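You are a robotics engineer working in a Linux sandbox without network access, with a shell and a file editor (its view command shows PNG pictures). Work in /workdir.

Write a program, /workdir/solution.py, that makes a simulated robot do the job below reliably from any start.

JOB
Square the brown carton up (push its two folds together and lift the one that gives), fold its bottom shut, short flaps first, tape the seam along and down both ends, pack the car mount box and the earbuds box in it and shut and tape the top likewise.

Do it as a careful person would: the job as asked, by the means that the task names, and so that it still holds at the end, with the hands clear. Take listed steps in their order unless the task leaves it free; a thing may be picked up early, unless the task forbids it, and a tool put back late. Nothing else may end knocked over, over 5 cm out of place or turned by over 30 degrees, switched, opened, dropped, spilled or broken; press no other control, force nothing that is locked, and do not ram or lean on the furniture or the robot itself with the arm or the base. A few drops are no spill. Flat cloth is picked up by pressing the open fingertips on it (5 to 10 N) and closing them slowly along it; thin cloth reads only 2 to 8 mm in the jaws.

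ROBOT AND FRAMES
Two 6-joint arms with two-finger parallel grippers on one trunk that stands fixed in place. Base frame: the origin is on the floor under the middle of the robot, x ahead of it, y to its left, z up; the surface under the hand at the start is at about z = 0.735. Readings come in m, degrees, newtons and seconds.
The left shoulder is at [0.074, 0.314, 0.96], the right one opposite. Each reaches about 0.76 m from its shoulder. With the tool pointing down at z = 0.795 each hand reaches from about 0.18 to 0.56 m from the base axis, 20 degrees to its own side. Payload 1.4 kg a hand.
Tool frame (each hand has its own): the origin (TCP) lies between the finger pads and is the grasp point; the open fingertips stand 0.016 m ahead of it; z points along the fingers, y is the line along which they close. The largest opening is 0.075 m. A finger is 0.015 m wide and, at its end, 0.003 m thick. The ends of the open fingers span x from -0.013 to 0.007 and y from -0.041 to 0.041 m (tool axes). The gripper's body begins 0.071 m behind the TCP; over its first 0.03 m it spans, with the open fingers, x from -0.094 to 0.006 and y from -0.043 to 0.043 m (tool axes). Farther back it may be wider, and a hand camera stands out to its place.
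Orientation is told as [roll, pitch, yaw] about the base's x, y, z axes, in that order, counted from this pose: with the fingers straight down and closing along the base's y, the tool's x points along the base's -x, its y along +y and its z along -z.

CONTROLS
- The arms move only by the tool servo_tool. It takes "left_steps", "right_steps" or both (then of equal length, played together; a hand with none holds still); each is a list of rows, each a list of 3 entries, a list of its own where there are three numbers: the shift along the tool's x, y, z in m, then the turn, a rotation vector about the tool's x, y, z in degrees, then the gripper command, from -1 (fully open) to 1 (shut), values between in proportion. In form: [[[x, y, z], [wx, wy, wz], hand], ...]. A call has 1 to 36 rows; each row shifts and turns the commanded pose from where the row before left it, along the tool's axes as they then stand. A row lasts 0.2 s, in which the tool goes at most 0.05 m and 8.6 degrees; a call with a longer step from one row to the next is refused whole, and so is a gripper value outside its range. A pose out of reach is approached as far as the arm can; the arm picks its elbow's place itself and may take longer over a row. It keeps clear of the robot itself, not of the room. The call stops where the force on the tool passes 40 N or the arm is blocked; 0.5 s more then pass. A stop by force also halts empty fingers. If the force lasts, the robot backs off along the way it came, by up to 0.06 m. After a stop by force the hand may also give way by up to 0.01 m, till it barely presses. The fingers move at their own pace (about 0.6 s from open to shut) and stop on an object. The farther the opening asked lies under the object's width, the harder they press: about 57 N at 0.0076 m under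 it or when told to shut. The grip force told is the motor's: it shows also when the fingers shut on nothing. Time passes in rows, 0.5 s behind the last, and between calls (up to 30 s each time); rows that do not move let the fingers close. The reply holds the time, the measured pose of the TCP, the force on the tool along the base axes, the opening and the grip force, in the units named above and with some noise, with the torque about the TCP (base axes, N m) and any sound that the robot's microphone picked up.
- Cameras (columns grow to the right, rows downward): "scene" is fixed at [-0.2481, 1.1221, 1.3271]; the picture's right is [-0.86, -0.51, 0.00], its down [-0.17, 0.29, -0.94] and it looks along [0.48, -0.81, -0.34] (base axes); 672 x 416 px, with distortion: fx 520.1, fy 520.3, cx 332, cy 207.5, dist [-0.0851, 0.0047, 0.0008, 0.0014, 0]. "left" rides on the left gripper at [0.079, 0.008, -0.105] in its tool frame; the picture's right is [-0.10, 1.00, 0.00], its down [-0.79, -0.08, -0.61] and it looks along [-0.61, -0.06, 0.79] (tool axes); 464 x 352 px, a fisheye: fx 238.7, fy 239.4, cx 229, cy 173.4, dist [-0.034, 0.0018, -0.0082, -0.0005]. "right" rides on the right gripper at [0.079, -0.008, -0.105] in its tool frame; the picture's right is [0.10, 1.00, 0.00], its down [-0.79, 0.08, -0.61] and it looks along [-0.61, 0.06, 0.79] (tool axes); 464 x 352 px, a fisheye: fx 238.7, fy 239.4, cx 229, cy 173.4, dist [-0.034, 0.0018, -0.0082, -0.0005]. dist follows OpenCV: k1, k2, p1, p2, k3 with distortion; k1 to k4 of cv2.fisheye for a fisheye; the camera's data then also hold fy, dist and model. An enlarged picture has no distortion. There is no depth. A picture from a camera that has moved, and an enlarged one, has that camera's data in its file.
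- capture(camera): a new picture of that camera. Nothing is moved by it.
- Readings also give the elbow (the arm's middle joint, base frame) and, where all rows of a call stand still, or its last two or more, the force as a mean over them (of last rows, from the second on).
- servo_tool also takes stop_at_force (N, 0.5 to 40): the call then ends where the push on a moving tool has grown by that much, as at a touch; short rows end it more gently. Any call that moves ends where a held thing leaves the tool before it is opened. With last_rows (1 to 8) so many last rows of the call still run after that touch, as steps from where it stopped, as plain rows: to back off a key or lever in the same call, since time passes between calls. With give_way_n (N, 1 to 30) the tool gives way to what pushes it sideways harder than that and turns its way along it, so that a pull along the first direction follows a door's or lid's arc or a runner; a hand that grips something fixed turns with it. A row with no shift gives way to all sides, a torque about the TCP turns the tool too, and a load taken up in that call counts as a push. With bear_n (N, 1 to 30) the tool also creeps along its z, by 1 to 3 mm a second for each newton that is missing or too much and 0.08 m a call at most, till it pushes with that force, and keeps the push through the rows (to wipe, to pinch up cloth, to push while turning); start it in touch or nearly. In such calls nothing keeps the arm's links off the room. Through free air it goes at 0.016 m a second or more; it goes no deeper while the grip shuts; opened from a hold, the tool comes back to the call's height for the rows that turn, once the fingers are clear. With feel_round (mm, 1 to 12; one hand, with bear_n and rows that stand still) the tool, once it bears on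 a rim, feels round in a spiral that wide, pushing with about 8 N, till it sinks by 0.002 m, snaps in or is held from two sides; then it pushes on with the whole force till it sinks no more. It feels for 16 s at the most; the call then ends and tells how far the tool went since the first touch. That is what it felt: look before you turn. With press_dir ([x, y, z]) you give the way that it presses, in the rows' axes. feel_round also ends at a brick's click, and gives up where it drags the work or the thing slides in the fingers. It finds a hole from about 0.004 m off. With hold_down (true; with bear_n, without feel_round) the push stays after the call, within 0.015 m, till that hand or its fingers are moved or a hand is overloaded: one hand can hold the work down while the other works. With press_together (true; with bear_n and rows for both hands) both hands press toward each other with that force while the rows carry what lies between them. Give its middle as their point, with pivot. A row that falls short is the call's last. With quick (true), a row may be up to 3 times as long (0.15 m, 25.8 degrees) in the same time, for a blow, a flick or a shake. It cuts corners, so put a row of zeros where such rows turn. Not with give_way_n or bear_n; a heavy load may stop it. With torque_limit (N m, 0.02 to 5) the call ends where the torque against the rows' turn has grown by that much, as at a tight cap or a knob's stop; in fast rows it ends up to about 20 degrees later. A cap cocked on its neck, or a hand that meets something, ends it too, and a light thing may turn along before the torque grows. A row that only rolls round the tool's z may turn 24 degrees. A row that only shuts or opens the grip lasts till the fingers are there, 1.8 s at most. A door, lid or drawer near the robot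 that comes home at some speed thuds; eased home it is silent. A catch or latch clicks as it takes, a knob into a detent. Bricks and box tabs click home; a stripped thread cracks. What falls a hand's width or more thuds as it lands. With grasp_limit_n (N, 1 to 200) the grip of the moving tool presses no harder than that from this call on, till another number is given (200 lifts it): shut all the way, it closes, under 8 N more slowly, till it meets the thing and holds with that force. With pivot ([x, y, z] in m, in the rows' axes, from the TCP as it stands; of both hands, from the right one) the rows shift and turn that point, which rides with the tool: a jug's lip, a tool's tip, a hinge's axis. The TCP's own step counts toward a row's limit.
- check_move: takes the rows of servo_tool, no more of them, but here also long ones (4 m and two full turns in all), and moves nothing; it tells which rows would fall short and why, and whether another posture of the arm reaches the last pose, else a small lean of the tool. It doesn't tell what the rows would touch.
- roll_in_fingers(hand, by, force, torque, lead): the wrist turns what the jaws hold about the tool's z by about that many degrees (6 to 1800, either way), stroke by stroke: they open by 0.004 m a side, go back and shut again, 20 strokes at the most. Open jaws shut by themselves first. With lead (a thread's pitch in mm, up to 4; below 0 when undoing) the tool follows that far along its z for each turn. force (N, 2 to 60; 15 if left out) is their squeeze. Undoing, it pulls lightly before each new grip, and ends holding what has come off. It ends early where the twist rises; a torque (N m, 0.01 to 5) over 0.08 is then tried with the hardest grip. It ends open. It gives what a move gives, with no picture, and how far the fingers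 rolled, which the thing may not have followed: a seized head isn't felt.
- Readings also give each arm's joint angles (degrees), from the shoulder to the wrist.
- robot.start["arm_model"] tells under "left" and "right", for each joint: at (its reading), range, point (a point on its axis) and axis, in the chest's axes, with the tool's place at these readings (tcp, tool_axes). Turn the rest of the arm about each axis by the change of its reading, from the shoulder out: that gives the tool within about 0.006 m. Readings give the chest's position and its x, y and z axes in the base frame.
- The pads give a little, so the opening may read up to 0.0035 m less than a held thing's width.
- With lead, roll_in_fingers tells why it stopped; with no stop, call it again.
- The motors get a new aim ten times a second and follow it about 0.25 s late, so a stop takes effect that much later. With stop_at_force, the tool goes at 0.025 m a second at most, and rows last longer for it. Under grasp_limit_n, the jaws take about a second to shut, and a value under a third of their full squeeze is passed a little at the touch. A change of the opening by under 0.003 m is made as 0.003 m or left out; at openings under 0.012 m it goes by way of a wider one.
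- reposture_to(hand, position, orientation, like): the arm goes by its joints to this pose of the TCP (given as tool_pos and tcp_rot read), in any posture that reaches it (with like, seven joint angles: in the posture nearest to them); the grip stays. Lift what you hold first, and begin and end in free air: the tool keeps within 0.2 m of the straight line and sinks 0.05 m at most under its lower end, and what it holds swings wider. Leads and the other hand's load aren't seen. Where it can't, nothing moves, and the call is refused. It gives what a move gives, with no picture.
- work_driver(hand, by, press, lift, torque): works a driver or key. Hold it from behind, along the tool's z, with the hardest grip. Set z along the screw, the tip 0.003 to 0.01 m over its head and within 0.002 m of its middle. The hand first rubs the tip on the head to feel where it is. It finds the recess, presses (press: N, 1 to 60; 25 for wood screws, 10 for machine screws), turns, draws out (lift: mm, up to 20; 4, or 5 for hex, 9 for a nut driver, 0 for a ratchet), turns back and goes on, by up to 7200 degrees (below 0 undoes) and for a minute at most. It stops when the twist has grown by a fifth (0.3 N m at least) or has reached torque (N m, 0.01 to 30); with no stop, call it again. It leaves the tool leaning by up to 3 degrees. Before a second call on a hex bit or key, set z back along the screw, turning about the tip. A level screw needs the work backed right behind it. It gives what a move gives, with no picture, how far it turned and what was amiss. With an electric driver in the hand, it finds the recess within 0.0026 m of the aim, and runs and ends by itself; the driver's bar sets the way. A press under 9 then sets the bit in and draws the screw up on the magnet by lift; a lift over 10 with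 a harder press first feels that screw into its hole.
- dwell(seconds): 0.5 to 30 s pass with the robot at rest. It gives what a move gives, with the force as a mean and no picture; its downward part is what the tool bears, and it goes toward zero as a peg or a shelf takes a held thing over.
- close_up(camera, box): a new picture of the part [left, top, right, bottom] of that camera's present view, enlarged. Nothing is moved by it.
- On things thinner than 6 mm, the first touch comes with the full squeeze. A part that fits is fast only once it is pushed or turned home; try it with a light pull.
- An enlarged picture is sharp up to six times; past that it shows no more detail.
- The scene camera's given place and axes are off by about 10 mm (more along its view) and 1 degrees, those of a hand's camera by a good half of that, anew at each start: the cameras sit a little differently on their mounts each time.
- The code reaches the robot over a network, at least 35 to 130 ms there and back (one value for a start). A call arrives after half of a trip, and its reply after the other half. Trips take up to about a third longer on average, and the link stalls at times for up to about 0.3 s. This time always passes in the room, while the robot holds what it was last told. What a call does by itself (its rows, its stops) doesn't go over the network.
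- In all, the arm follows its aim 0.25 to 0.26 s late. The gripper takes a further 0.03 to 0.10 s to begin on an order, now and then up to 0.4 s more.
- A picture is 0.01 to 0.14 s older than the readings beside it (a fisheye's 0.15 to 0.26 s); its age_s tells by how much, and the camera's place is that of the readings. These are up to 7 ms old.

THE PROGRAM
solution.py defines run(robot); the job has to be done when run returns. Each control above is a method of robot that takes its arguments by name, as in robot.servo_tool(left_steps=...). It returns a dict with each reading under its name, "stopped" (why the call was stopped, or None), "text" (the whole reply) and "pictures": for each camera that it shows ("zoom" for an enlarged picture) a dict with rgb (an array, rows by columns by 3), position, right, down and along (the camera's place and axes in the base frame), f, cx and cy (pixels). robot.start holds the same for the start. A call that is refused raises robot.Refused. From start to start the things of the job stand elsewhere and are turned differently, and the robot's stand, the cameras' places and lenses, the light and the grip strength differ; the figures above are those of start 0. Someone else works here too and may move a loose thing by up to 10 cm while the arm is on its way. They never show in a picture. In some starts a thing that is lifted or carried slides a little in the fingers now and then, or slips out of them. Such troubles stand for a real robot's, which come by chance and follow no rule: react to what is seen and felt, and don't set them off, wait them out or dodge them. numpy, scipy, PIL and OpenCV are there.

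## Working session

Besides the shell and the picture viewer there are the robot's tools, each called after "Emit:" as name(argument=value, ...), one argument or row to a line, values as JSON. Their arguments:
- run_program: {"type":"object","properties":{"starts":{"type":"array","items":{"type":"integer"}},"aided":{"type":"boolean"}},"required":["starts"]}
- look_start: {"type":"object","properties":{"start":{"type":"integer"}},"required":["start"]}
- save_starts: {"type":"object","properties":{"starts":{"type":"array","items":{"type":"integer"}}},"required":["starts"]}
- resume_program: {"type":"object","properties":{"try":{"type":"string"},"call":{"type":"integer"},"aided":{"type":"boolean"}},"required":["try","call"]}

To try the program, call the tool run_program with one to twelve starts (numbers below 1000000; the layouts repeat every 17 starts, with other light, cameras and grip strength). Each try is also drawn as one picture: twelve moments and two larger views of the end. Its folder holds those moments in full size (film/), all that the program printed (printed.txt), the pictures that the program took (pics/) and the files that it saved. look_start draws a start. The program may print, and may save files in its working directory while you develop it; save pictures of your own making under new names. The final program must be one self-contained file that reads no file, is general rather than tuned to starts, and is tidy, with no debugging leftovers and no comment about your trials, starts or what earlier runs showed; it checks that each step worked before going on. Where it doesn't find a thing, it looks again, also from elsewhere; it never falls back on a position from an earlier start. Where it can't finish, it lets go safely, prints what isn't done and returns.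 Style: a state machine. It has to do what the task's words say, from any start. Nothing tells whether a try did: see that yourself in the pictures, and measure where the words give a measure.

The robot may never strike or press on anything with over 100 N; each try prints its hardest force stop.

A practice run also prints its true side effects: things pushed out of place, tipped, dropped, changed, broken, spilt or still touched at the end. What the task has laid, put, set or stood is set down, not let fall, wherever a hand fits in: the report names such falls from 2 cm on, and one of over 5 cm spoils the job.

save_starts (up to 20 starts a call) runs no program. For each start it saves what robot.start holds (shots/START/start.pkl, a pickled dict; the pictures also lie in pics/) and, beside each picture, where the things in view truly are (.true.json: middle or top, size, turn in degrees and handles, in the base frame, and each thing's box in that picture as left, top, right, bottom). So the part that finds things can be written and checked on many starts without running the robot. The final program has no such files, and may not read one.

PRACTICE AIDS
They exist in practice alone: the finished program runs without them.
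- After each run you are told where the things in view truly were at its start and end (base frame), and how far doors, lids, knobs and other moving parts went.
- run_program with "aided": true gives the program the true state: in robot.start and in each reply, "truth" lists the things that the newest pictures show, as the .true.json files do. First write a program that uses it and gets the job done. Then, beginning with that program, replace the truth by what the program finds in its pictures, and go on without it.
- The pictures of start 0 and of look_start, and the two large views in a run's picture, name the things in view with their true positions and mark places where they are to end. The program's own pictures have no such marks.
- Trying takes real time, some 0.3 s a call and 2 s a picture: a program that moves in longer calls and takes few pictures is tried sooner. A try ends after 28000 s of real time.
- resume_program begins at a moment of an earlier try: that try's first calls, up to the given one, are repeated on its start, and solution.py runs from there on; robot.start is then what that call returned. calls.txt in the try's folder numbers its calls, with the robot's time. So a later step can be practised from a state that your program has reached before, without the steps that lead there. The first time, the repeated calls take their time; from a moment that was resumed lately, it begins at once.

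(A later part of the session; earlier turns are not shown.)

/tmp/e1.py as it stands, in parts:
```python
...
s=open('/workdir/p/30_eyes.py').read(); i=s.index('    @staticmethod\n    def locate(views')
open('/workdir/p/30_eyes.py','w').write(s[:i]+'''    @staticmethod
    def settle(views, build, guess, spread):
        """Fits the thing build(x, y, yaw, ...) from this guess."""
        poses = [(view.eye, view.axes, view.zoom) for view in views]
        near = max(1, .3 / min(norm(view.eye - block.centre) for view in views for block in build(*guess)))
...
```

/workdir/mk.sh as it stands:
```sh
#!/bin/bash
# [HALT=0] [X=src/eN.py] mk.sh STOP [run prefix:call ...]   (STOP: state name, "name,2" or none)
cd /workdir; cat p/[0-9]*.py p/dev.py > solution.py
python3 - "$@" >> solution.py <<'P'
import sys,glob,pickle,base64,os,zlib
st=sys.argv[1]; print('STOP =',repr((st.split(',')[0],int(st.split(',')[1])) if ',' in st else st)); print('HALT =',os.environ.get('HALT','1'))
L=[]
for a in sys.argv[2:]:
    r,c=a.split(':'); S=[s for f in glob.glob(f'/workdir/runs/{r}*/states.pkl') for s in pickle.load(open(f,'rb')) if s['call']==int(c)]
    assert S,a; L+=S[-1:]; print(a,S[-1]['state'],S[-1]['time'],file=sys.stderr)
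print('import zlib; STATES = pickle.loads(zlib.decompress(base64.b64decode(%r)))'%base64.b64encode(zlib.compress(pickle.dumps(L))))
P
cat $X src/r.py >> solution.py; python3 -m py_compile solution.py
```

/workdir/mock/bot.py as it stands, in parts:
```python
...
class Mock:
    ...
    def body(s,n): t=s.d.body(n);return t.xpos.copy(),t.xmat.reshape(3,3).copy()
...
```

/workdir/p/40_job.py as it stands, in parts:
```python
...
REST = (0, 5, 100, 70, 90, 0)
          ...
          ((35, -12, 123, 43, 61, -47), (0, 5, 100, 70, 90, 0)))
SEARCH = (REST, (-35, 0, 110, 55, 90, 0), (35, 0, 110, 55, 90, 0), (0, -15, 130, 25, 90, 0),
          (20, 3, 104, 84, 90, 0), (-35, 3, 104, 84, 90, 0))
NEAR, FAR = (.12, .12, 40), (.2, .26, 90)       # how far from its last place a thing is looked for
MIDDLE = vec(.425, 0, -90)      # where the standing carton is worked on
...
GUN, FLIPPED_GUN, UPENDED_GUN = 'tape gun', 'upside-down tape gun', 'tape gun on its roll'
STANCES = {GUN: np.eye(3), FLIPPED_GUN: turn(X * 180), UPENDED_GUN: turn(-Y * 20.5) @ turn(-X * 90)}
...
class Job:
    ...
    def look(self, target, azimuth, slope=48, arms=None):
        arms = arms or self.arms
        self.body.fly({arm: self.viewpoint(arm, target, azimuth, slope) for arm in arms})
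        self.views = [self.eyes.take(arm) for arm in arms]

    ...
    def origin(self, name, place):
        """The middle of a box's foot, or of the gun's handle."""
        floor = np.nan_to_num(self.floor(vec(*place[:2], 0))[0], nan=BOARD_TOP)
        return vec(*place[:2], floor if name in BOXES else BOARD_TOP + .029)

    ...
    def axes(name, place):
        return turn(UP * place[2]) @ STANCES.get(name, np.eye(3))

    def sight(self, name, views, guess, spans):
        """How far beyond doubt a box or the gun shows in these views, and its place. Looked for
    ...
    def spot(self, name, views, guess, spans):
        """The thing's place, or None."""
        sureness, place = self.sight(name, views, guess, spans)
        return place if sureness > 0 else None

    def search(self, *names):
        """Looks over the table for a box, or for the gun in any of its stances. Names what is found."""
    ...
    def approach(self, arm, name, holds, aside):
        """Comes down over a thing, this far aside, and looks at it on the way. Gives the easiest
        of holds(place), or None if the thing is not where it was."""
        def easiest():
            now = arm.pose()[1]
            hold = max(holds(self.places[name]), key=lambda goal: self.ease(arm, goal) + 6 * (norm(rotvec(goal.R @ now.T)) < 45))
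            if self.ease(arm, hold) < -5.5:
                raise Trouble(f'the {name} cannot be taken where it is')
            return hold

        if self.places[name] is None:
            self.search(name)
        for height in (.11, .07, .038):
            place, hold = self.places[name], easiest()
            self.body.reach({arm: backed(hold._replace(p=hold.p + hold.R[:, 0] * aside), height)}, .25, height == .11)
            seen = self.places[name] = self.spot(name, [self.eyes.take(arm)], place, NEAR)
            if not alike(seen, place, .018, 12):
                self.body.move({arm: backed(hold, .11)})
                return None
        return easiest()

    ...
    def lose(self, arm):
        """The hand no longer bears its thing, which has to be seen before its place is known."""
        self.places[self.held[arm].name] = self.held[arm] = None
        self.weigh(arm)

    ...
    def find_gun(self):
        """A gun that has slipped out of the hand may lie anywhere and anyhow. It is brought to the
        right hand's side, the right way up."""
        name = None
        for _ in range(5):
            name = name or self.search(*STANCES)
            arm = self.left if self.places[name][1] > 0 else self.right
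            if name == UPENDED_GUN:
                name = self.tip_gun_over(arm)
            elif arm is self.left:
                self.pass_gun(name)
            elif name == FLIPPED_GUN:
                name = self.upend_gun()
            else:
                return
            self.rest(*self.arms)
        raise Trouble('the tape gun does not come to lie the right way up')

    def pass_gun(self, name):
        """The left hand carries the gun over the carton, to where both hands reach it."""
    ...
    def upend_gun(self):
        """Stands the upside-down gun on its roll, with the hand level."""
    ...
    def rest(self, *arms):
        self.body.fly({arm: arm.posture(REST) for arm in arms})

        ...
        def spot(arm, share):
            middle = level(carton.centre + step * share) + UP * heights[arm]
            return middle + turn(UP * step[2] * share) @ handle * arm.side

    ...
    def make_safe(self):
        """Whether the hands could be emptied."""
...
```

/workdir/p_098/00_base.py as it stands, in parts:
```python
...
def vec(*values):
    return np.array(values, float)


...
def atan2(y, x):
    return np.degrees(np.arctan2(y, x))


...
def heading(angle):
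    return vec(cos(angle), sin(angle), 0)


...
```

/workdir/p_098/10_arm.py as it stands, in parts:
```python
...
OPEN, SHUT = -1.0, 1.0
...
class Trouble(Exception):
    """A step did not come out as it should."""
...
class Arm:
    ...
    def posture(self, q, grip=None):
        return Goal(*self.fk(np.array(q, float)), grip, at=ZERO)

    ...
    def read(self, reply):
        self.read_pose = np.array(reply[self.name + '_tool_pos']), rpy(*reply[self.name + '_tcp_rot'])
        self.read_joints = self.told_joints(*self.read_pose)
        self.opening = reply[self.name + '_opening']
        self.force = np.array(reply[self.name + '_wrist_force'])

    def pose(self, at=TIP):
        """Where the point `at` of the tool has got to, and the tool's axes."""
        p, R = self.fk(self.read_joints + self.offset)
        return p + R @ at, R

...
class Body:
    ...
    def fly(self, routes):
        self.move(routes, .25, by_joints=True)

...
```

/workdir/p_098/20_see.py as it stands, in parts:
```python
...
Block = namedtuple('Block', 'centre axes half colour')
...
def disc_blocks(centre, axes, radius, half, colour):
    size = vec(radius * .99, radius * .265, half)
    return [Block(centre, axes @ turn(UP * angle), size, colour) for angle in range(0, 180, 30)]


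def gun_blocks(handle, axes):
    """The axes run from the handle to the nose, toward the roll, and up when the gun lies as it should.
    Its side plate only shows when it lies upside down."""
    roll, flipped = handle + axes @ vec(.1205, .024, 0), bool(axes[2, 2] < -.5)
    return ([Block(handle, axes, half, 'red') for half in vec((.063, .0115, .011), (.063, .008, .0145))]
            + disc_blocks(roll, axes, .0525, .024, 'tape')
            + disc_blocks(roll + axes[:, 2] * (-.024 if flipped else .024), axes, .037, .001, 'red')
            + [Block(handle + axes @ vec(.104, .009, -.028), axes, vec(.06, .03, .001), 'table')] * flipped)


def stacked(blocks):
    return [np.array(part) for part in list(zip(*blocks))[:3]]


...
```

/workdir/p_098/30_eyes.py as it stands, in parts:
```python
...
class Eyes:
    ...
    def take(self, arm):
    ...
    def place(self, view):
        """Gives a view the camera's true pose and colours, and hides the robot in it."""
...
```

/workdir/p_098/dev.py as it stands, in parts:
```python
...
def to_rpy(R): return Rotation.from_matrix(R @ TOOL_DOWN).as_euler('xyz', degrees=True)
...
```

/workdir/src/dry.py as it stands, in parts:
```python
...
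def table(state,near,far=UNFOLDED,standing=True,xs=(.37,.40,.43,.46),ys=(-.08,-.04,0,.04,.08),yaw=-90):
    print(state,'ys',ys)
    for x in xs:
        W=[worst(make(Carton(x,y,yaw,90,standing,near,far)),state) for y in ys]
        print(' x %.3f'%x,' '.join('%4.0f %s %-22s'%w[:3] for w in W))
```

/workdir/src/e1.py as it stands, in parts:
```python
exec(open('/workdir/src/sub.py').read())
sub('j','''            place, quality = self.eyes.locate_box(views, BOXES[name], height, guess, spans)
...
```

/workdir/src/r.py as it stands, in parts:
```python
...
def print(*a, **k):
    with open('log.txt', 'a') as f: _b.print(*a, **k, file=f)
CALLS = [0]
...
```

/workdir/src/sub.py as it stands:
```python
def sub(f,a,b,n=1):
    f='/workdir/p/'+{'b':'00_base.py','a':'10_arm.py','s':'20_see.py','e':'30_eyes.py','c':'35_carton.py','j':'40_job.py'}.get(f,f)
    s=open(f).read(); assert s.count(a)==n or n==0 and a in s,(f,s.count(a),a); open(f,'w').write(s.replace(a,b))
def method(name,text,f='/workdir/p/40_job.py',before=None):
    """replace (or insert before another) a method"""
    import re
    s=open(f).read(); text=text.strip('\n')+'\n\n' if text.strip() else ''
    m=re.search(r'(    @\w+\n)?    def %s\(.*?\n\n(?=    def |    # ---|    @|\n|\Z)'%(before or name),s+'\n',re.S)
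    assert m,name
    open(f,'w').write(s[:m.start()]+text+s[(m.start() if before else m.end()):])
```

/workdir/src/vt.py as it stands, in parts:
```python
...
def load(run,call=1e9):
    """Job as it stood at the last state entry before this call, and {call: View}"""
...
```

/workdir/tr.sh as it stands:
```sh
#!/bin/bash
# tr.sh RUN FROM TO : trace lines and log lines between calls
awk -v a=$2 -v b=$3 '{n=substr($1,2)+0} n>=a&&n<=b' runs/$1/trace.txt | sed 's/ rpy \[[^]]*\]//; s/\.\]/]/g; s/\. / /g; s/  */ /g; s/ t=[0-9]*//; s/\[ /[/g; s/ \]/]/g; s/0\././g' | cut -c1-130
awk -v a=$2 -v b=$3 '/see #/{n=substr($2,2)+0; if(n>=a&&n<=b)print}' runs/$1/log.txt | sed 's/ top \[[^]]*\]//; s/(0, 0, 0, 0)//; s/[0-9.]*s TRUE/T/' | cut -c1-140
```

View /workdir/v/a.png

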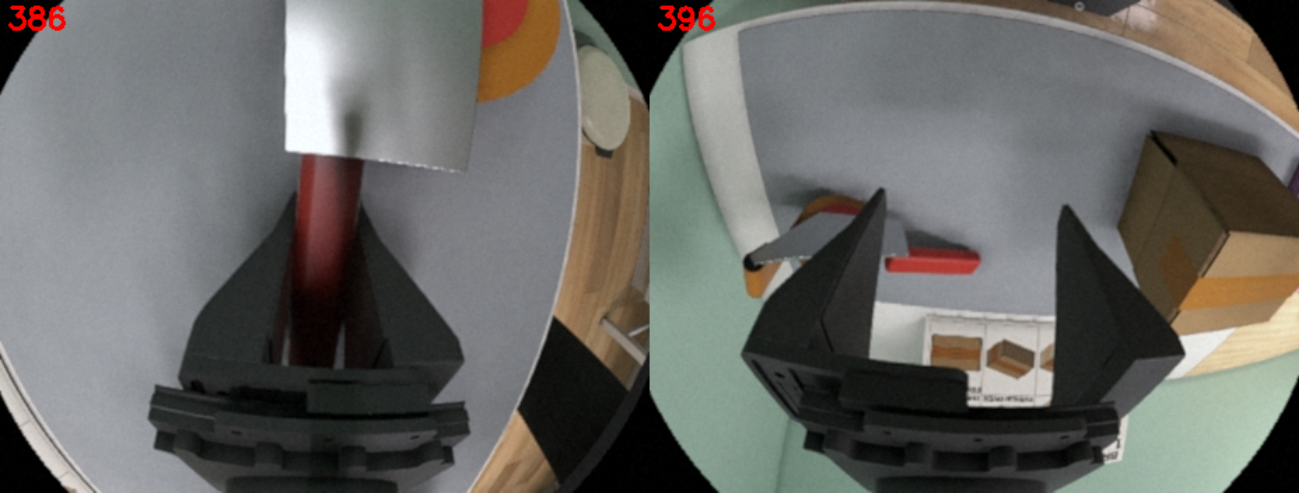

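```bash
cd /workdir && cat > src/e_gun.py <<'EOF'
def experiment(job):
    job.rest(*job.arms)
    job.places[FLIPPED_GUN] = vec(.437, .26, 74)
    def looks(arm, place):
        t = job.origin(GUN, place) + heading(place[2]) * .07
        az = -arm.side * atan2(*(t - arm.shoulder)[1::-1])
        for d, slope in ((0, 62), (-25, 55), (25, 55)):
            job.look(t, az + d, slope, [arm]); print('look', CALLS[0], d, slope, arm.pose()[0], to_rpy(arm.pose()[1]))
        job.rest(arm)
    looks(job.left, job.places[FLIPPED_GUN])
    job.pass_gun(FLIPPED_GUN); job.rest(*job.arms)
    looks(job.right, job.places[FLIPPED_GUN])
    job.upend_gun(); job.rest(*job.arms)
    looks(job.right, vec(.567, -.337, -85))
EOF
X=src/e_gun.py HALT=1 ./mk.sh none 096_start34:323
```

```text
096_start34:323 return_gun 776.3
```

Emit:
resume_program(
  try="runs/096_start34",
  call=323,
  aided=true,
)

```text
start 34: the program crashed; ended at 886 s after 63 calls; force stops 0; side effects: none; picture: runs/103_start34/film.png
truly, at the start (base frame, m): brown carton middle [0.435, -0.01, 0.743], turned -90.0 degrees; car mount box middle [0.335, 0.272, 0.765], turned -138.0 degrees; brown carton inside top [0.39, -0.01, 0.819], turned -90.0 degrees; earbuds box middle [0.555, 0.281, 0.757], turned 176.0 degrees; red tape gun middle [0.479, -0.436, 0.77], turned 10.0 degrees; brown carton right bottom flap middle [0.35, -0.196, 0.745], turned to -0.0 degrees (shut 90.0, open 0.0); brown carton back bottom flap middle [0.346, -0.16, 0.752], turned to 0.0 degrees (shut 90.0, open 0.0); short pink lead middle [0.519, 0.688, 0.737]; brown carton back wall middle [0.435, -0.16, 0.752], turned to 178.0 degrees (shut 90.0, open 0.0); short blue lead middle [0.519, 0.773, 0.737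]; narrow pink plug middle [0.602, 0.669, 0.739], turned -90.0 degrees; brown carton back top flap middle [0.524, -0.16, 0.752], turned to 0.0 degrees (shut 90.0, open 0.0); wide pink plug middle [0.601, 0.709, 0.739], turned -90.0 degrees; short white lead middle [0.519, 0.858, 0.737]; packing board middle [0.485, -0.085, 0.738], turned -90.0 degrees
truly, at the end (base frame, m): brown carton middle [0.331, 0.018, 0.867], turned -85.0 degrees; car mount box middle [0.331, 0.276, 0.765], turned -90.0 degrees; brown carton inside top [0.408, 0.025, 0.912], turned -85.0 degrees; earbuds box middle [0.555, 0.281, 0.757], turned 176.0 degrees; red tape gun middle [0.406, -0.39, 0.768], turned -92.0 degrees; brown carton left wall middle [0.398, 0.138, 0.867], turned to 90.8 degrees (shut 90.0, open 0.0); brown carton left bottom flap middle [0.402, 0.1, 0.908], turned to 99.2 degrees (shut 90.0, open 0.0); brown carton left top flap middle [0.398, 0.137, 0.783], turned to 1.0 degrees (shut 90.0, open 0.0); brown carton right wall middle [0.418, -0.085, 0.867], turned to 90.8 degrees (shut 90.0, open 0.0); brown carton right top flap middle [0.418, -0.085, 0.783], turned to 0.1 degrees (shut 90.0, open 0.0); brown carton front bottom flap middle [0.369, 0.022, 0.918], turned to 90.8 degrees (shut 90.0, open 0.0); brown carton right bottom flap middle [0.414, -0.048, 0.908], turned to 99.9 degrees (shut 90.0, open 0.0); brown carton back bottom flap middle [0.446, 0.031, 0.918], turned to 90.7 degrees (shut 90.0, open 0.0); packing board middle [0.485, -0.085, 0.738], turned -90.0 degrees; brown carton back wall middle [0.484, 0.035, 0.867], turned to 89.2 degrees (shut 90.0, open 0.0); brown carton front top flap middle [0.332, 0.018, 0.779], turned to 0.7 degrees (shut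 90.0, open 0.0)
truly, parts that move: brown carton right bottom flap turns from 90 (shut) to 0 (open) degrees: -0 at the start, -0 to 99.9 on the way, 99.9 at the end; brown carton back bottom flap turns from 90 (shut) to 0 (open) degrees: 0 at the start, 0 to 90.7 on the way, 90.7 at the end; brown carton back wall turns from 90 (shut) to 0 (open) degrees: 178 at the start, 89.2 to 178 on the way, 89.2 at the end; brown carton back top flap turns from 90 (shut) to 0 (open) degrees: 0 at the start, 0 to 1 on the way, 1 at the end; brown carton left wall turns from 90 (shut) to 0 (open) degrees: 90.8 at the start, 90.8 to 90.8 on the way, 90.8 at the end; brown carton left bottom flap turns from 90 (shut) to 0 (open) degrees: 99.2 at the start, 99.2 to 99.2 on the way, 99.2 at the end; brown carton right wall turns from 90 (shut) to 0 (open) degrees: 90.8 at the start, 90.8 to 90.8 on the way, 90.8 at the end; brown carton left top flap turns from 90 (shut) to 0 (open) degrees: 1 at the start, 1 to 1 on the way, 1 at the end
Traceback (most recent call last):
  File "solution.py", line 2147, in run
    try: experiment(job)
         ~~~~~~~~~~^^^^^
  File "solution.py", line 2064, in experiment
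    job.upend_gun(); job.rest(*job.arms)
    ~~~~~~~~~~~~~^^
  File "solution.py", line 1302, in upend_gun
    self.body.move({arm: raised(self.resting(arm, self.places[FLIPPED_GUN]), .1)})
    ~~~~~~~~~~~~~~^^^^^^^^^^^^^^^^^^^^^^^^^^^^^^^^^^^^^^^^^^^^^^^^^^^^^^^^^^^^^^^^
  File "solution.py", line 2171, in _dev_move
    return _move(self, routes, *a, **k)
  File "solution.py", line 330, in move
    self.play({arm: plan[1:] for arm, plan in plans.items()}, **options)
    ~~~~~~~~~^^^^^^^^^^^^^^^^^^^^^^^^^^^^^^^^^^^^^^^^^^^^^^^^^^^^^^^^^^^
  File "solution.py", line 2160, in _dev_play
    try: return _play(self, plans, **o)
                ~~~~~^^^^^^^^^^^^^^^^^^
  File "solution.py", line 301, in play
    raise Trouble(reply['stopped'])
<run_path>.Trouble: stopped in row 4 (right hand): the held thing left the tool; the commanded pose is now the measured one
```

```bash
cd /workdir && grep -v "spot" runs/103_start34/log.txt | cut -c1-170; cat > /tmp/t.py <<'EOF'
import pickle,cv2,numpy as np,re
S=pickle.load(open('runs/103_start34/shots.pkl','rb'))
C=[int(l.split()[1]) for l in open('runs/103_start34/log.txt') if l.startswith('look')]
ims=[cv2.putText(cv2.imdecode(s['png'],1)[...,::-1].copy(),str(s['call']),(5,20),0,.7,(0,0,255),2) for s in S if s['call'] in C]
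cv2.imwrite('v/a.png',np.vstack([np.hstack(ims[i:i+3]) for i in (0,3,6)]))
EOF
python3 /tmp/t.py; cat src/t_stance.py
```

```text
look 326 0 62 [0.377 0.323 1.001] [  0.417 -10.044   4.003]
look 328 -25 55 [0.361 0.276 0.989] [  0.178 -16.668  28.856]
look 330 25 55 [0.354 0.366 0.989] [  0.432 -16.977 -21.002]
look 353 0 62 [ 0.198 -0.261  1.001] [  0.743 -10.402  16.661]
look 355 -25 55 [ 0.171 -0.223  0.989] [  0.815 -17.355  -9.887]
look 357 25 55 [ 0.194 -0.31   0.989] [ -0.683 -17.312  40.267]
STOPPED 886.4 stopped in row 4 (right hand): the held thing left the tool; the commanded pose is now the measured one
== return_gun t=886 call 386
exec(open('/workdir/src/vt.py').read())
def test(run,calls,side):
    job,V=load(run,calls[0]); vs=[V[c] for c in calls]; out=[]
    t=time.time()
    for name in STANCES:
        gun=lambda x,y,yaw,z:gun_blocks(vec(x,y,z),turn(UP*yaw)@STANCES[name])
        x,q=job.eyes.locate(vs,gun,(.42,.3*side,0,BOARD_TOP+.029),[.008],(.26,.4,175))
        out.append('%.2f (%.3f %.3f %.0f)'%(q,*x[:3]))
    g=[t for k,t in vs[-1].truth.items() if 'gun' in k]
    print(run,calls,' | '.join(out),g and (g[0]['handles'],g[0]['yaw'],g[0]['tilt']),'%.0fs'%(time.time()-t),flush=True)
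for c in ([325],[327],[325,327],[335]): test('098_start34',c,1)
for r,c0 in (('095_start25',585),('095_start36',242),('096_start12',284),('096_start36',426),('096_start20',182),('096_start22',448),('096_start25',425),('096_start34',236)):
    S=[s['call'] for s in pickle.load(open(f'/workdir/runs/{r}/shots.pkl','rb')) if s['call']>c0 and s['arm']=='right']
    test(r,S[:1],-1)
    if r=='096_start34': test(r,S[:4],-1)Traceback (most recent call last):
  File "/tmp/t.py", line 5, in <module>
    cv2.imwrite('v/a.png',np.vstack([np.hstack(ims[i:i+3]) for i in (0,3,6)]))
                                     ~~~~~~~~~^^^^^^^^^^^^
    return _nx.concatenate(arrs, 1, dtype=dtype, casting=casting)
           ~~~~~~~~~~~~~~~^^^^^^^^^^^^^^^^^^^^^^^^^^^^^^^^^^^^^^^
ValueError: need at least one array to concatenate
```

View /workdir/v/a.png

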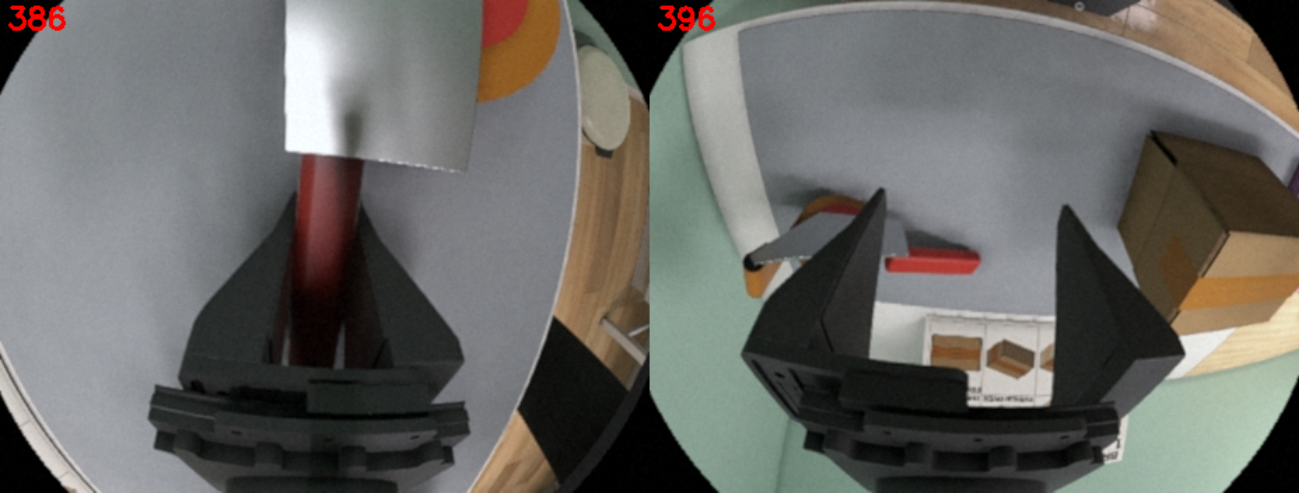

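```bash
cd /workdir && cat > src/e_gun.py <<'EOF'
def experiment(job):
    job.lose(job.right); job.make_safe()
    job.places[FLIPPED_GUN] = vec(.414, -.333, -93)
    def looks(arm, place):
        t = job.origin(GUN, place) + heading(place[2]) * .07
        az = -arm.side * atan2(*(t - arm.shoulder)[1::-1])
        for d, slope in ((0, 62), (-25, 55), (25, 55)):
            job.look(t, az + d, slope, [arm]); print('look', CALLS[0], d, slope, arm.pose()[0], to_rpy(arm.pose()[1]))
        job.rest(arm)
    looks(job.right, job.places[FLIPPED_GUN])
    job.upend_gun(); job.rest(*job.arms)
    looks(job.right, vec(.567, -.337, -85))
EOF
X=src/e_gun.py HALT=1 ./mk.sh none 103_start34:386
```

```text
103_start34:386 return_gun 886.4
```

Emit:
resume_program(
  try="runs/103_start34",
  call=386,
  aided=true,
)

```text
start 34: the program crashed; ended at 995 s after 43 calls; force stops 0; side effects: none; picture: runs/104_start34/film.png
truly, at the start (base frame, m): brown carton middle [0.435, -0.01, 0.743], turned -90.0 degrees; car mount box middle [0.335, 0.272, 0.765], turned -138.0 degrees; brown carton inside top [0.39, -0.01, 0.819], turned -90.0 degrees; earbuds box middle [0.555, 0.281, 0.757], turned 176.0 degrees; red tape gun middle [0.479, -0.436, 0.77], turned 10.0 degrees; brown carton right bottom flap middle [0.35, -0.196, 0.745], turned to -0.0 degrees (shut 90.0, open 0.0); brown carton back bottom flap middle [0.346, -0.16, 0.752], turned to 0.0 degrees (shut 90.0, open 0.0); short pink lead middle [0.519, 0.688, 0.737]; brown carton back wall middle [0.435, -0.16, 0.752], turned to 178.0 degrees (shut 90.0, open 0.0); short blue lead middle [0.519, 0.773, 0.737]; narrow pink plug middle [0.602, 0.669, 0.739], turned -90.0 degrees; brown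 carton back top flap middle [0.524, -0.16, 0.752], turned to 0.0 degrees (shut 90.0, open 0.0); wide pink plug middle [0.601, 0.709, 0.739], turned -90.0 degrees; short white lead middle [0.519, 0.858, 0.737]; packing board middle [0.485, -0.085, 0.738], turned -90.0 degrees
truly, at the end (base frame, m): brown carton middle [0.331, 0.018, 0.867], turned -85.0 degrees; car mount box middle [0.331, 0.276, 0.765], turned -90.0 degrees; brown carton inside top [0.408, 0.025, 0.912], turned -85.0 degrees; earbuds box middle [0.555, 0.281, 0.757], turned 176.0 degrees; brown carton left wall middle [0.398, 0.138, 0.867], turned to 90.8 degrees (shut 90.0, open 0.0); brown carton left bottom flap middle [0.402, 0.1, 0.908], turned to 99.2 degrees (shut 90.0, open 0.0); brown carton right wall middle [0.418, -0.085, 0.867], turned to 90.8 degrees (shut 90.0, open 0.0); brown carton left top flap middle [0.398, 0.137, 0.783], turned to 1.0 degrees (shut 90.0, open 0.0); brown carton right bottom flap middle [0.414, -0.048, 0.908], turned to 99.9 degrees (shut 90.0, open 0.0); brown carton front bottom flap middle [0.369, 0.022, 0.918], turned to 90.8 degrees (shut 90.0, open 0.0); brown carton right top flap middle [0.418, -0.085, 0.783], turned to 0.1 degrees (shut 90.0, open 0.0); brown carton back bottom flap middle [0.446, 0.031, 0.918], turned to 90.7 degrees (shut 90.0, open 0.0); red tape gun middle [0.534, -0.385, 0.77], turned -83.0 degrees; brown carton back wall middle [0.484, 0.035, 0.867], turned to 89.2 degrees (shut 90.0, open 0.0); brown carton front top flap middle [0.332, 0.018, 0.779], turned to 0.7 degrees (shut 90.0, open 0.0); packing board middle [0.485, -0.085, 0.738], turned -90.0 degrees
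truly, parts that move: brown carton right bottom flap turns from 90 (shut) to 0 (open) degrees: -0 at the start, -0 to 99.9 on the way, 99.9 at the end; brown carton back bottom flap turns from 90 (shut) to 0 (open) degrees: 0 at the start, 0 to 90.7 on the way, 90.7 at the end; brown carton back wall turns from 90 (shut) to 0 (open) degrees: 178 at the start, 89.2 to 178 on the way, 89.2 at the end; brown carton back top flap turns from 90 (shut) to 0 (open) degrees: 0 at the start, 0 to 1 on the way, 1 at the end; brown carton left wall turns from 90 (shut) to 0 (open) degrees: 90.8 at the start, 90.8 to 90.8 on the way, 90.8 at the end; brown carton left bottom flap turns from 90 (shut) to 0 (open) degrees: 99.2 at the start, 99.2 to 99.2 on the way, 99.2 at the end; brown carton right wall turns from 90 (shut) to 0 (open) degrees: 90.8 at the start, 90.8 to 90.8 on the way, 90.8 at the end; brown carton left top flap turns from 90 (shut) to 0 (open) degrees: 1 at the start, 1 to 1 on the way, 1 at the end
Traceback (most recent call last):
  File "solution.py", line 2145, in run
    try: experiment(job)
         ~~~~~~~~~~^^^^^
  File "solution.py", line 2062, in experiment
    job.upend_gun(); job.rest(*job.arms)
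    ~~~~~~~~~~~~~^^
  File "solution.py", line 1297, in upend_gun
    self.pick_gun(arm, FLIPPED_GUN, *self.grip_for(arm, FLIPPED_GUN, handy))
    ~~~~~~~~~~~~~^^^^^^^^^^^^^^^^^^^^^^^^^^^^^^^^^^^^^^^^^^^^^^^^^^^^^^^^^^^
  File "solution.py", line 1241, in pick_gun
    self.pick(arm, name, lambda place: [self.gun_hold(name, place, *grip)])
    ~~~~~~~~~^^^^^^^^^^^^^^^^^^^^^^^^^^^^^^^^^^^^^^^^^^^^^^^^^^^^^^^^^^^^^^
  File "solution.py", line 1160, in pick
    hold = next(filter(None, (self.approach(arm, name, holds, aside) for aside in (0, 0, .02, -.02))), None)
  File "solution.py", line 1160, in <genexpr>
    hold = next(filter(None, (self.approach(arm, name, holds, aside) for aside in (0, 0, .02, -.02))), None)
                              ~~~~~~~~~~~~~^^^^^^^^^^^^^^^^^^^^^^^^^
  File "solution.py", line 1149, in approach
    self.search(name)
    ~~~~~~~~~~~^^^^^^
  File "solution.py", line 1127, in search
    raise Trouble(f'the {names[0]} is not found')
<run_path>.Trouble: the upside-down tape gun is not found
```

```bash
cd /workdir; grep -v "spot" runs/104_start34/log.txt | cut -c1-170; cat > /tmp/t.py <<'EOF'
import pickle,cv2,numpy as np,re
ims=[]
for r in ('103','104'):
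    S=pickle.load(open(f'runs/{r}_start34/shots.pkl','rb'))
    C=[int(l.split()[1]) for l in open(f'runs/{r}_start34/log.txt') if l.startswith('look')]
    ims+=[cv2.putText(cv2.imdecode(s['png'],1)[...,::-1].copy(),str(s['call']),(5,20),0,.7,(0,0,255),2) for s in S if s['call'] in C]
cv2.imwrite('v/a.png',cv2.resize(np.vstack([np.hstack(ims[i:i+3]) for i in range(3,len(ims),3)]),None,fx=.8,fy=.8))
EOF
python3 /tmp/t.py
```

```text
HEARD 895.0 thud
look 395 0 62 [ 0.334 -0.381  1.003] [ -0.316 -10.536 -16.574]
look 397 -25 55 [ 0.329 -0.332  0.989] [  0.195 -17.187 -41.328]
look 399 25 55 [ 0.304 -0.419  0.99 ] [ -0.384 -17.313   8.651]
== return_gun t=995 call 429
```

View /workdir/v/a.png

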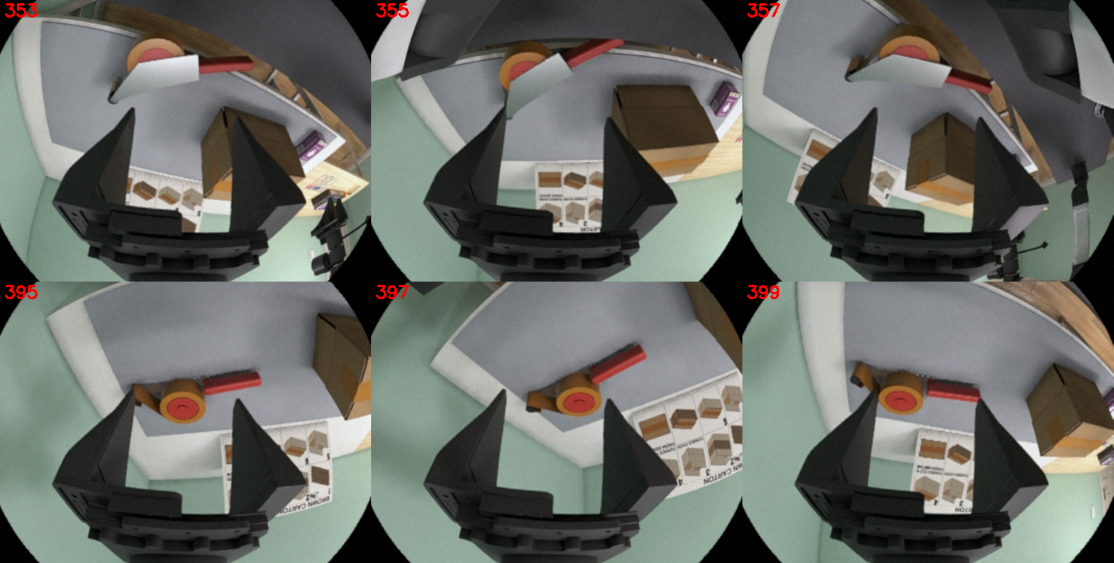

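```bash
cd /workdir && ./tr.sh 103_start34 380 390; ./tr.sh 104_start34 386 393; grep -h "left the tool" runs/09[56]_*/log.txt | grep STOPPED | cut -c1-90 | head -20
```

```text
#381 approach:1152 r n=1 p [.409 -.337 .803] err [-2 -1 -3] rot [-0 0 -0] F [1 1 1] o .075 L3/0
#383 pick:1163 r n=4 p [.41 -.351 .768] err [-3 -1 -2] rot [-0 0 -0] F [0 1 2] o .075 L4/0
#384 pick:1164 r n=6 p [.41 -.352 .767] err [-2 -2 -3] rot [-0 0 0] F [1 1 1] o .022 L3/0
#386 upend_gun:1302 r n=4 p [.416 -.345 .886] err [1 -10 16] rot [-4 -1 0] F [-1 1 -1] o .000 L0/0
#387 lift_clear:1871 l n=1 p [.343 .302 .956] err [1 -1 -0] rot [-0 -0 -0] F [0 -0 2] o .075 L2/0
#388 lift_clear:1873 l n=5 p [.339 .303 1.019] err [1 0 -2] rot [-1 -0 -0] F [-4 -1 -4] o .075 L3/0
#389 lift_clear:1871 r n=2 p [.415 -.353 .849] err [2 6 -5] rot [3 -0 -0] F [-3 -1 -3] o .022 L5/2
#390 lift_clear:1873 r n=8 p [.428 -.331 .974] err [14 13 -6] rot [3 -3 -0] F [-3 -2 -6] o .022 L15/2
#391 free_hands:1883 l n=12 p [.344 .303 .971] err [0 -0 -2] rot [-1 0 -0] F [-2 1 -0] o .075 L0/0
#391 free_hands:1883 r n=12 p [.321 -.306 .985] err [0 -3 9] rot [-1 -0 0] F [4 -0 2] o .075 L7/1
STOPPED 296.8 stopped in row 4 (right hand): the held thing left the tool; the commanded p
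STOPPED 943.9 stopped in row 16 (right hand): the held thing left the tool; the commanded 
STOPPED 303.6 stopped in row 1 (right hand): the held thing left the tool; the commanded p
STOPPED 424.6 stopped in row 5 (right hand): the held thing left the tool; the commanded p
STOPPED 519.7 stopped in row 6 (right hand): the held thing left the tool; the commanded p
STOPPED 305.7 stopped in row 4 (right hand): the held thing left the tool; the commanded p
STOPPED 751.9 stopped in row 4 (right hand): the held thing left the tool; the commanded p
STOPPED 689.2 stopped in row 4 (right hand): the held thing left the tool; the commanded p
STOPPED 432.4 stopped in row 5 (right hand): the held thing left the tool; the commanded p
STOPPED 770.2 stopped in row 2 (right hand): the held thing left the tool; the commanded p
```

```bash
cd /workdir && grep -c "spot.*None (\|spot.*None None" runs/09[56]_*/log.txt | tr '\n' ' '; grep -h "spot.*None (" runs/096_*/log.txt | cut -c1-100 | head -30
```

```text
runs/095_start12/log.txt:0 runs/095_start14/log.txt:0 runs/095_start21/log.txt:0 runs/095_start22/log.txt:0 runs/095_start23/log.txt:0 runs/095_start25/log.txt:12 runs/095_start28/log.txt:0 runs/095_start30/log.txt:3 runs/095_start32/log.txt:0 runs/095_start35/log.txt:17 runs/095_start36/log.txt:16 runs/095_start41/log.txt:0 runs/096_start12/log.txt:1 runs/096_start20/log.txt:0 runs/096_start21/log.txt:0 runs/096_start22/log.txt:0 runs/096_start25/log.txt:0 runs/096_start29/log.txt:0 runs/096_start31/log.txt:0 runs/096_start32/log.txt:0 runs/096_start34/log.txt:48 runs/096_start35/log.txt:0 runs/096_start36/log.txt:0 runs/096_start37/log.txt:0   spot #294 tape gun None ([0.419, -0.509, 0.773], 82.0)
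  spot #246 tape gun None ([0.429, 0.259, 0.762], 76.0)
  spot #246 tape gun on its roll None ([0.429, 0.259, 0.762], 76.0)
  spot #248 tape gun None ([0.429, 0.259, 0.762], 76.0)
  spot #248 tape gun on its roll None ([0.429, 0.259, 0.762], 76.0)
  spot #250 tape gun None ([0.429, 0.259, 0.762], 76.0)
  spot #250 tape gun on its roll None ([0.429, 0.259, 0.762], 76.0)
  spot #252 tape gun None ([0.429, 0.259, 0.762], 76.0)
  spot #252 tape gun on its roll None ([0.429, 0.259, 0.762], 76.0)
  spot #262 tape gun None ([0.429, 0.259, 0.762], 76.0)
  spot #262 tape gun on its roll None ([0.429, 0.259, 0.762], 76.0)
  spot #264 tape gun None ([0.429, 0.259, 0.762], 76.0)
  spot #264 tape gun on its roll None ([0.429, 0.259, 0.762], 76.0)
  spot #266 tape gun None ([0.429, 0.259, 0.762], 76.0)
  spot #266 tape gun on its roll None ([0.429, 0.259, 0.762], 76.0)
  spot #268 tape gun None ([0.429, 0.259, 0.762], 76.0)
  spot #268 tape gun on its roll None ([0.429, 0.259, 0.762], 76.0)
  spot #278 tape gun None ([0.429, 0.259, 0.762], 76.0)
  spot #278 tape gun on its roll None ([0.429, 0.259, 0.762], 76.0)
  spot #280 tape gun None ([0.429, 0.259, 0.762], 76.0)
  spot #280 tape gun on its roll None ([0.429, 0.259, 0.762], 76.0)
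  spot #282 tape gun None ([0.429, 0.259, 0.762], 76.0)
  spot #282 tape gun on its roll None ([0.429, 0.259, 0.762], 76.0)
  spot #284 tape gun None ([0.429, 0.259, 0.762], 76.0)
  spot #284 tape gun on its roll None ([0.429, 0.259, 0.762], 76.0)
  spot #294 tape gun None ([0.429, 0.259, 0.762], 76.0)
  spot #294 tape gun on its roll None ([0.429, 0.259, 0.762], 76.0)
  spot #296 tape gun None ([0.429, 0.259, 0.762], 76.0)
  spot #296 tape gun on its roll None ([0.429, 0.259, 0.762], 76.0)
  spot #298 tape gun None ([0.429, 0.259, 0.762], 76.0)
```

```bash
cd /workdir && cat > /tmp/ed.py <<'EOF'
exec(open('/workdir/src/sub.py').read())
method('search', '''
    def sweep(self, arm):
        """Yields views all over this arm's side of the table."""
        for q in SWEEP:
            self.body.fly({arm: arm.posture(q, OPEN)})
            yield self.eyes.take(arm)
        self.rest(arm)

    def search_box(self, name):
        views = []
        for view in self.sweep(self.left):
            views.append(view)
            self.places[name] = self.spot(name, views, (.42, .3, 0), ANYWHERE)
            if self.places[name] is not None:
                return
        raise Trouble(f'the {name} is not found')

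    def search_gun(self):
        """Names the stance in which the gun is found. A glimpse of it is followed by a straight look."""
        def likeliest(views, *where):
            return max(((*self.sight(name, views, *where), name) for name in STANCES), key=lambda sight: sight[0])

        for arm in self.right, self.left:
            for view in self.sweep(arm):
                sureness, place, _ = likeliest([view], (.42, .3 * arm.side, 0), ANYWHERE)
                if sureness > -.2:
                    x, y, _ = target = self.origin(GUN, place) + heading(place[2]) * .07
                    self.look(target, arm.side * atan2(arm.shoulder[1] - y, x), 62, [arm])
                    sureness, place, name = likeliest(self.views, place, (.1, .1, 175))
                    if sureness > 0:
                        self.places[name] = place
                        return name
        raise Trouble('the tape gun is not found')
''')
sub('j',"SEARCH = (REST,","SWEEP = (REST,")
sub('j',"\n          (20, 3, 104, 84, 90, 0)","\n         (20, 3, 104, 84, 90, 0)")
sub('j',"NEAR, FAR = (.12, .12, 40), (.2, .26, 90)       # how far from its last place a thing is looked for","# How far from its last place a thing is looked for.\nNEAR, FAR, ANYWHERE = (.12, .12, 40), (.2, .26, 90), (.26, .4, 175)")
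sub('j',"""        if self.places[name] is None:
            self.search(name)
        for height""","""        if self.places[name] is None:
            raise Trouble(f'the {name} is not seen where it was')
        for height""")
sub('j',"self.search(name)","self.search_box(name)")
sub('j',"self.search(*STANCES)","self.search_gun()")
sub('s','''    """The axes run from the handle to the nose, toward the roll, and up when the gun lies as it should.
    Its side plate only shows when it lies upside down."""
    roll, flipped = handle + axes @ vec(.1205, .024, 0), bool(axes[2, 2] < -.5)
    return ([Block(handle, axes, half, 'red') for half in vec((.063, .0115, .011), (.063, .008, .0145))]
            + disc_blocks(roll, axes, .0525, .024, 'tape')
            + disc_blocks(roll + axes[:, 2] * (-.024 if flipped else .024), axes, .037, .001, 'red')
            + [Block(handle + axes @ vec(.104, .009, -.028), axes, vec(.06, .03, .001), 'table')] * flipped)
''','''    """The axes run from the handle to the nose, toward the roll, and up when the gun lies as it should.
    What it lies on is left out."""
    roll = handle + axes @ vec(.1205, .024, 0)
    blocks = [Block(handle, axes, half, 'red') for half in vec((.063, .0115, .011), (.063, .008, .0145))]
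    blocks += disc_blocks(roll, axes, .0525, .024, 'tape')
    if axes[2, 2] > -.5:
        blocks += disc_blocks(roll + axes[:, 2] * .024, axes, .037, .001, 'red')
    if axes[2, 2] < .5:
        blocks += disc_blocks(roll - axes[:, 2] * .024, axes, .037, .001, 'red')
        blocks.append(Block(handle + axes @ vec(.104, .009, -.028), axes, vec(.06, .03, .001), 'table'))
    return blocks
''')
EOF
python3 /tmp/ed.py; cat > /tmp/t.py <<'EOF'
exec(open('/workdir/src/vt.py').read())
def test(run,calls,guess,spans):
    job,V=load(run,calls[0]); vs=[V[c] for c in calls]; out=[]
    t=time.time()
    for name in STANCES:
        q,x=job.sight(name,vs,guess,spans)
        out.append('%.2f (%.3f %.3f %.0f)'%(q,*x[:3]))
    g=[t for k,t in (vs[-1].truth or {}).items() if 'gun' in k]
    print(run,calls,' | '.join(out),g and (g[0]['handles'],g[0]['yaw'],g[0]['tilt']),'%.0fs'%(time.time()-t),flush=True)
test('102_start34',[396],(.42,-.3,0),ANYWHERE)
for c in (326,328,330): test('103_start34',[c],(.43,.25,60),(.1,.1,175))
for c in (353,355,357): test('103_start34',[c],(.26,-.18,-60),(.1,.1,175))
for c in (395,397,399): test('104_start34',[c],(.52,-.3,-60),(.1,.1,175))
for r,c0 in (('095_start25',585),('095_start36',242),('096_start12',284)):
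    S=[s['call'] for s in pickle.load(open(f'/workdir/runs/{r}/shots.pkl','rb')) if s['call']>c0 and s['arm']=='right']
    test(r,S[:1],(.42,-.3,0),ANYWHERE)
EOF
python3 /tmp/t.py; HALT=0 ./mk.sh none 096_start34:323
```

```text
102_start34 [396] 0.14 (0.567 -0.337 -85) | -0.09 (0.560 -0.340 -89) | 0.15 (0.562 -0.335 -112) ([[0.559, -0.317, 0.773]], -110.0, 90) 16s
103_start34 [326] -0.60 (0.430 0.250 60) | 0.15 (0.436 0.263 74) | -0.60 (0.430 0.250 60) ([[0.429, 0.259, 0.762]], 76.0, 176) 8s
103_start34 [328] -0.60 (0.430 0.250 60) | 0.18 (0.434 0.258 73) | -0.60 (0.430 0.250 60) ([[0.429, 0.259, 0.762]], 76.0, 176) 7s
103_start34 [330] -0.60 (0.430 0.250 60) | 0.12 (0.439 0.266 72) | -0.60 (0.430 0.250 60) ([[0.429, 0.259, 0.762]], 76.0, 176) 9s
103_start34 [353] -0.60 (0.260 -0.180 -60) | 0.03 (0.235 -0.171 -60) | -0.60 (0.260 -0.180 -60) ([[0.233, -0.154, 0.759]], -61.0, 174) 8s
103_start34 [355] -0.60 (0.260 -0.180 -60) | 0.05 (0.237 -0.167 -60) | -0.60 (0.260 -0.180 -60) ([[0.233, -0.154, 0.759]], -61.0, 174) 9s
103_start34 [357] -0.60 (0.260 -0.180 -60) | -0.00 (0.238 -0.168 -59) | -0.60 (0.260 -0.180 -60) ([[0.233, -0.154, 0.759]], -61.0, 174) 9s
104_start34 [395] 0.25 (0.512 -0.315 -83) | -0.60 (0.520 -0.300 -60) | -0.60 (0.520 -0.300 -60) ([[0.505, -0.294, 0.77]], -83.0, 0) 7s
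104_start34 [397] 0.17 (0.512 -0.315 -82) | -0.60 (0.520 -0.300 -60) | -0.60 (0.520 -0.300 -60) ([[0.505, -0.294, 0.77]], -83.0, 0) 7s
104_start34 [399] 0.29 (0.511 -0.313 -81) | -0.14 (0.521 -0.310 -63) | -0.60 (0.520 -0.300 -60) ([[0.505, -0.294, 0.77]], -83.0, 0) 8s
095_start25 [595] -0.60 (0.420 -0.300 0) | -0.60 (0.420 -0.300 0) | -0.60 (0.420 -0.300 0) ([[0.506, -0.525, 0.773]], 96.0, 90) 14s
095_start36 [252] -0.60 (0.420 -0.300 0) | -0.60 (0.420 -0.300 0) | -0.60 (0.420 -0.300 0) [] 14s
096_start12 [294] -0.60 (0.420 -0.300 0) | -0.60 (0.420 -0.300 0) | 0.21 (0.413 -0.502 83) ([[0.419, -0.509, 0.773]], 82.0, 90) 12s096_start34:323 return_gun 776.3
```

```bash
cd /workdir && cat > /tmp/ed.py <<'EOF'
exec(open('/workdir/src/sub.py').read())
sub('j',"""(.1, .1, 175))
                    if sureness > 0:""","""(.1, .1, 175))
                    if sureness > -.08:""")
EOF
python3 /tmp/ed.py; HALT=0 ./mk.sh none 096_start34:323
```

```text
096_start34:323 return_gun 776.3
```

Emit:
resume_program(
  try="runs/096_start34",
  call=323,
  aided=true,
)

```text
start 34: the program ran to its end; ended at 1132 s after 151 calls; force stops 0; side effects: none; picture: runs/105_start34/film.png
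truly, at the start (base frame, m): brown carton middle [0.435, -0.01, 0.743], turned -90.0 degrees; car mount box middle [0.335, 0.272, 0.765], turned -138.0 degrees; brown carton inside top [0.39, -0.01, 0.819], turned -90.0 degrees; earbuds box middle [0.555, 0.281, 0.757], turned 176.0 degrees; red tape gun middle [0.479, -0.436, 0.77], turned 10.0 degrees; brown carton right bottom flap middle [0.35, -0.196, 0.745], turned to -0.0 degrees (shut 90.0, open 0.0); brown carton back bottom flap middle [0.346, -0.16, 0.752], turned to 0.0 degrees (shut 90.0, open 0.0); short pink lead middle [0.519, 0.688, 0.737]; brown carton back wall middle [0.435, -0.16, 0.752], turned to 178.0 degrees (shut 90.0, open 0.0); short blue lead middle [0.519, 0.773, 0.737]; narrow pink plug middle [0.602, 0.669, 0.739], turned -90.0 degrees; brown carton back top flap middle [0.524, -0.16, 0.752], turned to 0.0 degrees (shut 90.0, open 0.0); wide pink plug middle [0.601, 0.709, 0.739], turned -90.0 degrees; short white lead middle [0.519, 0.858, 0.737]; packing board middle [0.485, -0.085, 0.738], turned -90.0 degrees
truly, at the end (base frame, m): brown carton middle [0.331, 0.018, 0.867], turned -85.0 degrees; car mount box middle [0.331, 0.276, 0.765], turned -90.0 degrees; brown carton inside top [0.408, 0.025, 0.912], turned -85.0 degrees; earbuds box middle [0.555, 0.281, 0.757], turned 176.0 degrees; brown carton left wall middle [0.398, 0.138, 0.867], turned to 90.8 degrees (shut 90.0, open 0.0); brown carton left bottom flap middle [0.402, 0.1, 0.908], turned to 99.2 degrees (shut 90.0, open 0.0); red tape gun middle [0.452, -0.369, 0.77], turned -142.0 degrees; brown carton right wall middle [0.418, -0.085, 0.867], turned to 90.8 degrees (shut 90.0, open 0.0); brown carton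 left top flap middle [0.398, 0.137, 0.783], turned to 1.0 degrees (shut 90.0, open 0.0); brown carton right bottom flap middle [0.414, -0.048, 0.908], turned to 99.9 degrees (shut 90.0, open 0.0); brown carton front bottom flap middle [0.369, 0.022, 0.918], turned to 90.8 degrees (shut 90.0, open 0.0); brown carton right top flap middle [0.418, -0.085, 0.783], turned to 0.1 degrees (shut 90.0, open 0.0); brown carton back bottom flap middle [0.446, 0.031, 0.918], turned to 90.7 degrees (shut 90.0, open 0.0); brown carton back wall middle [0.484, 0.035, 0.867], turned to 89.2 degrees (shut 90.0, open 0.0); brown carton front top flap middle [0.332, 0.018, 0.779], turned to 0.7 degrees (shut 90.0, open 0.0); packing board middle [0.485, -0.085, 0.738], turned -90.0 degrees
truly, parts that move: brown carton right bottom flap turns from 90 (shut) to 0 (open) degrees: -0 at the start, -0 to 99.9 on the way, 99.9 at the end; brown carton back bottom flap turns from 90 (shut) to 0 (open) degrees: 0 at the start, 0 to 90.7 on the way, 90.7 at the end; brown carton back wall turns from 90 (shut) to 0 (open) degrees: 178 at the start, 89.2 to 178 on the way, 89.2 at the end; brown carton back top flap turns from 90 (shut) to 0 (open) degrees: 0 at the start, 0 to 1 on the way, 1 at the end; brown carton left wall turns from 90 (shut) to 0 (open) degrees: 90.8 at the start, 90.8 to 90.8 on the way, 90.8 at the end; brown carton left bottom flap turns from 90 (shut) to 0 (open) degrees: 99.2 at the start, 99.2 to 99.2 on the way, 99.2 at the end; brown carton right wall turns from 90 (shut) to 0 (open) degrees: 90.8 at the start, 90.8 to 90.8 on the way, 90.8 at the end; brown carton left top flap turns from 90 (shut) to 0 (open) degrees: 1 at the start, 1 to 1 on the way, 1 at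 the end
```

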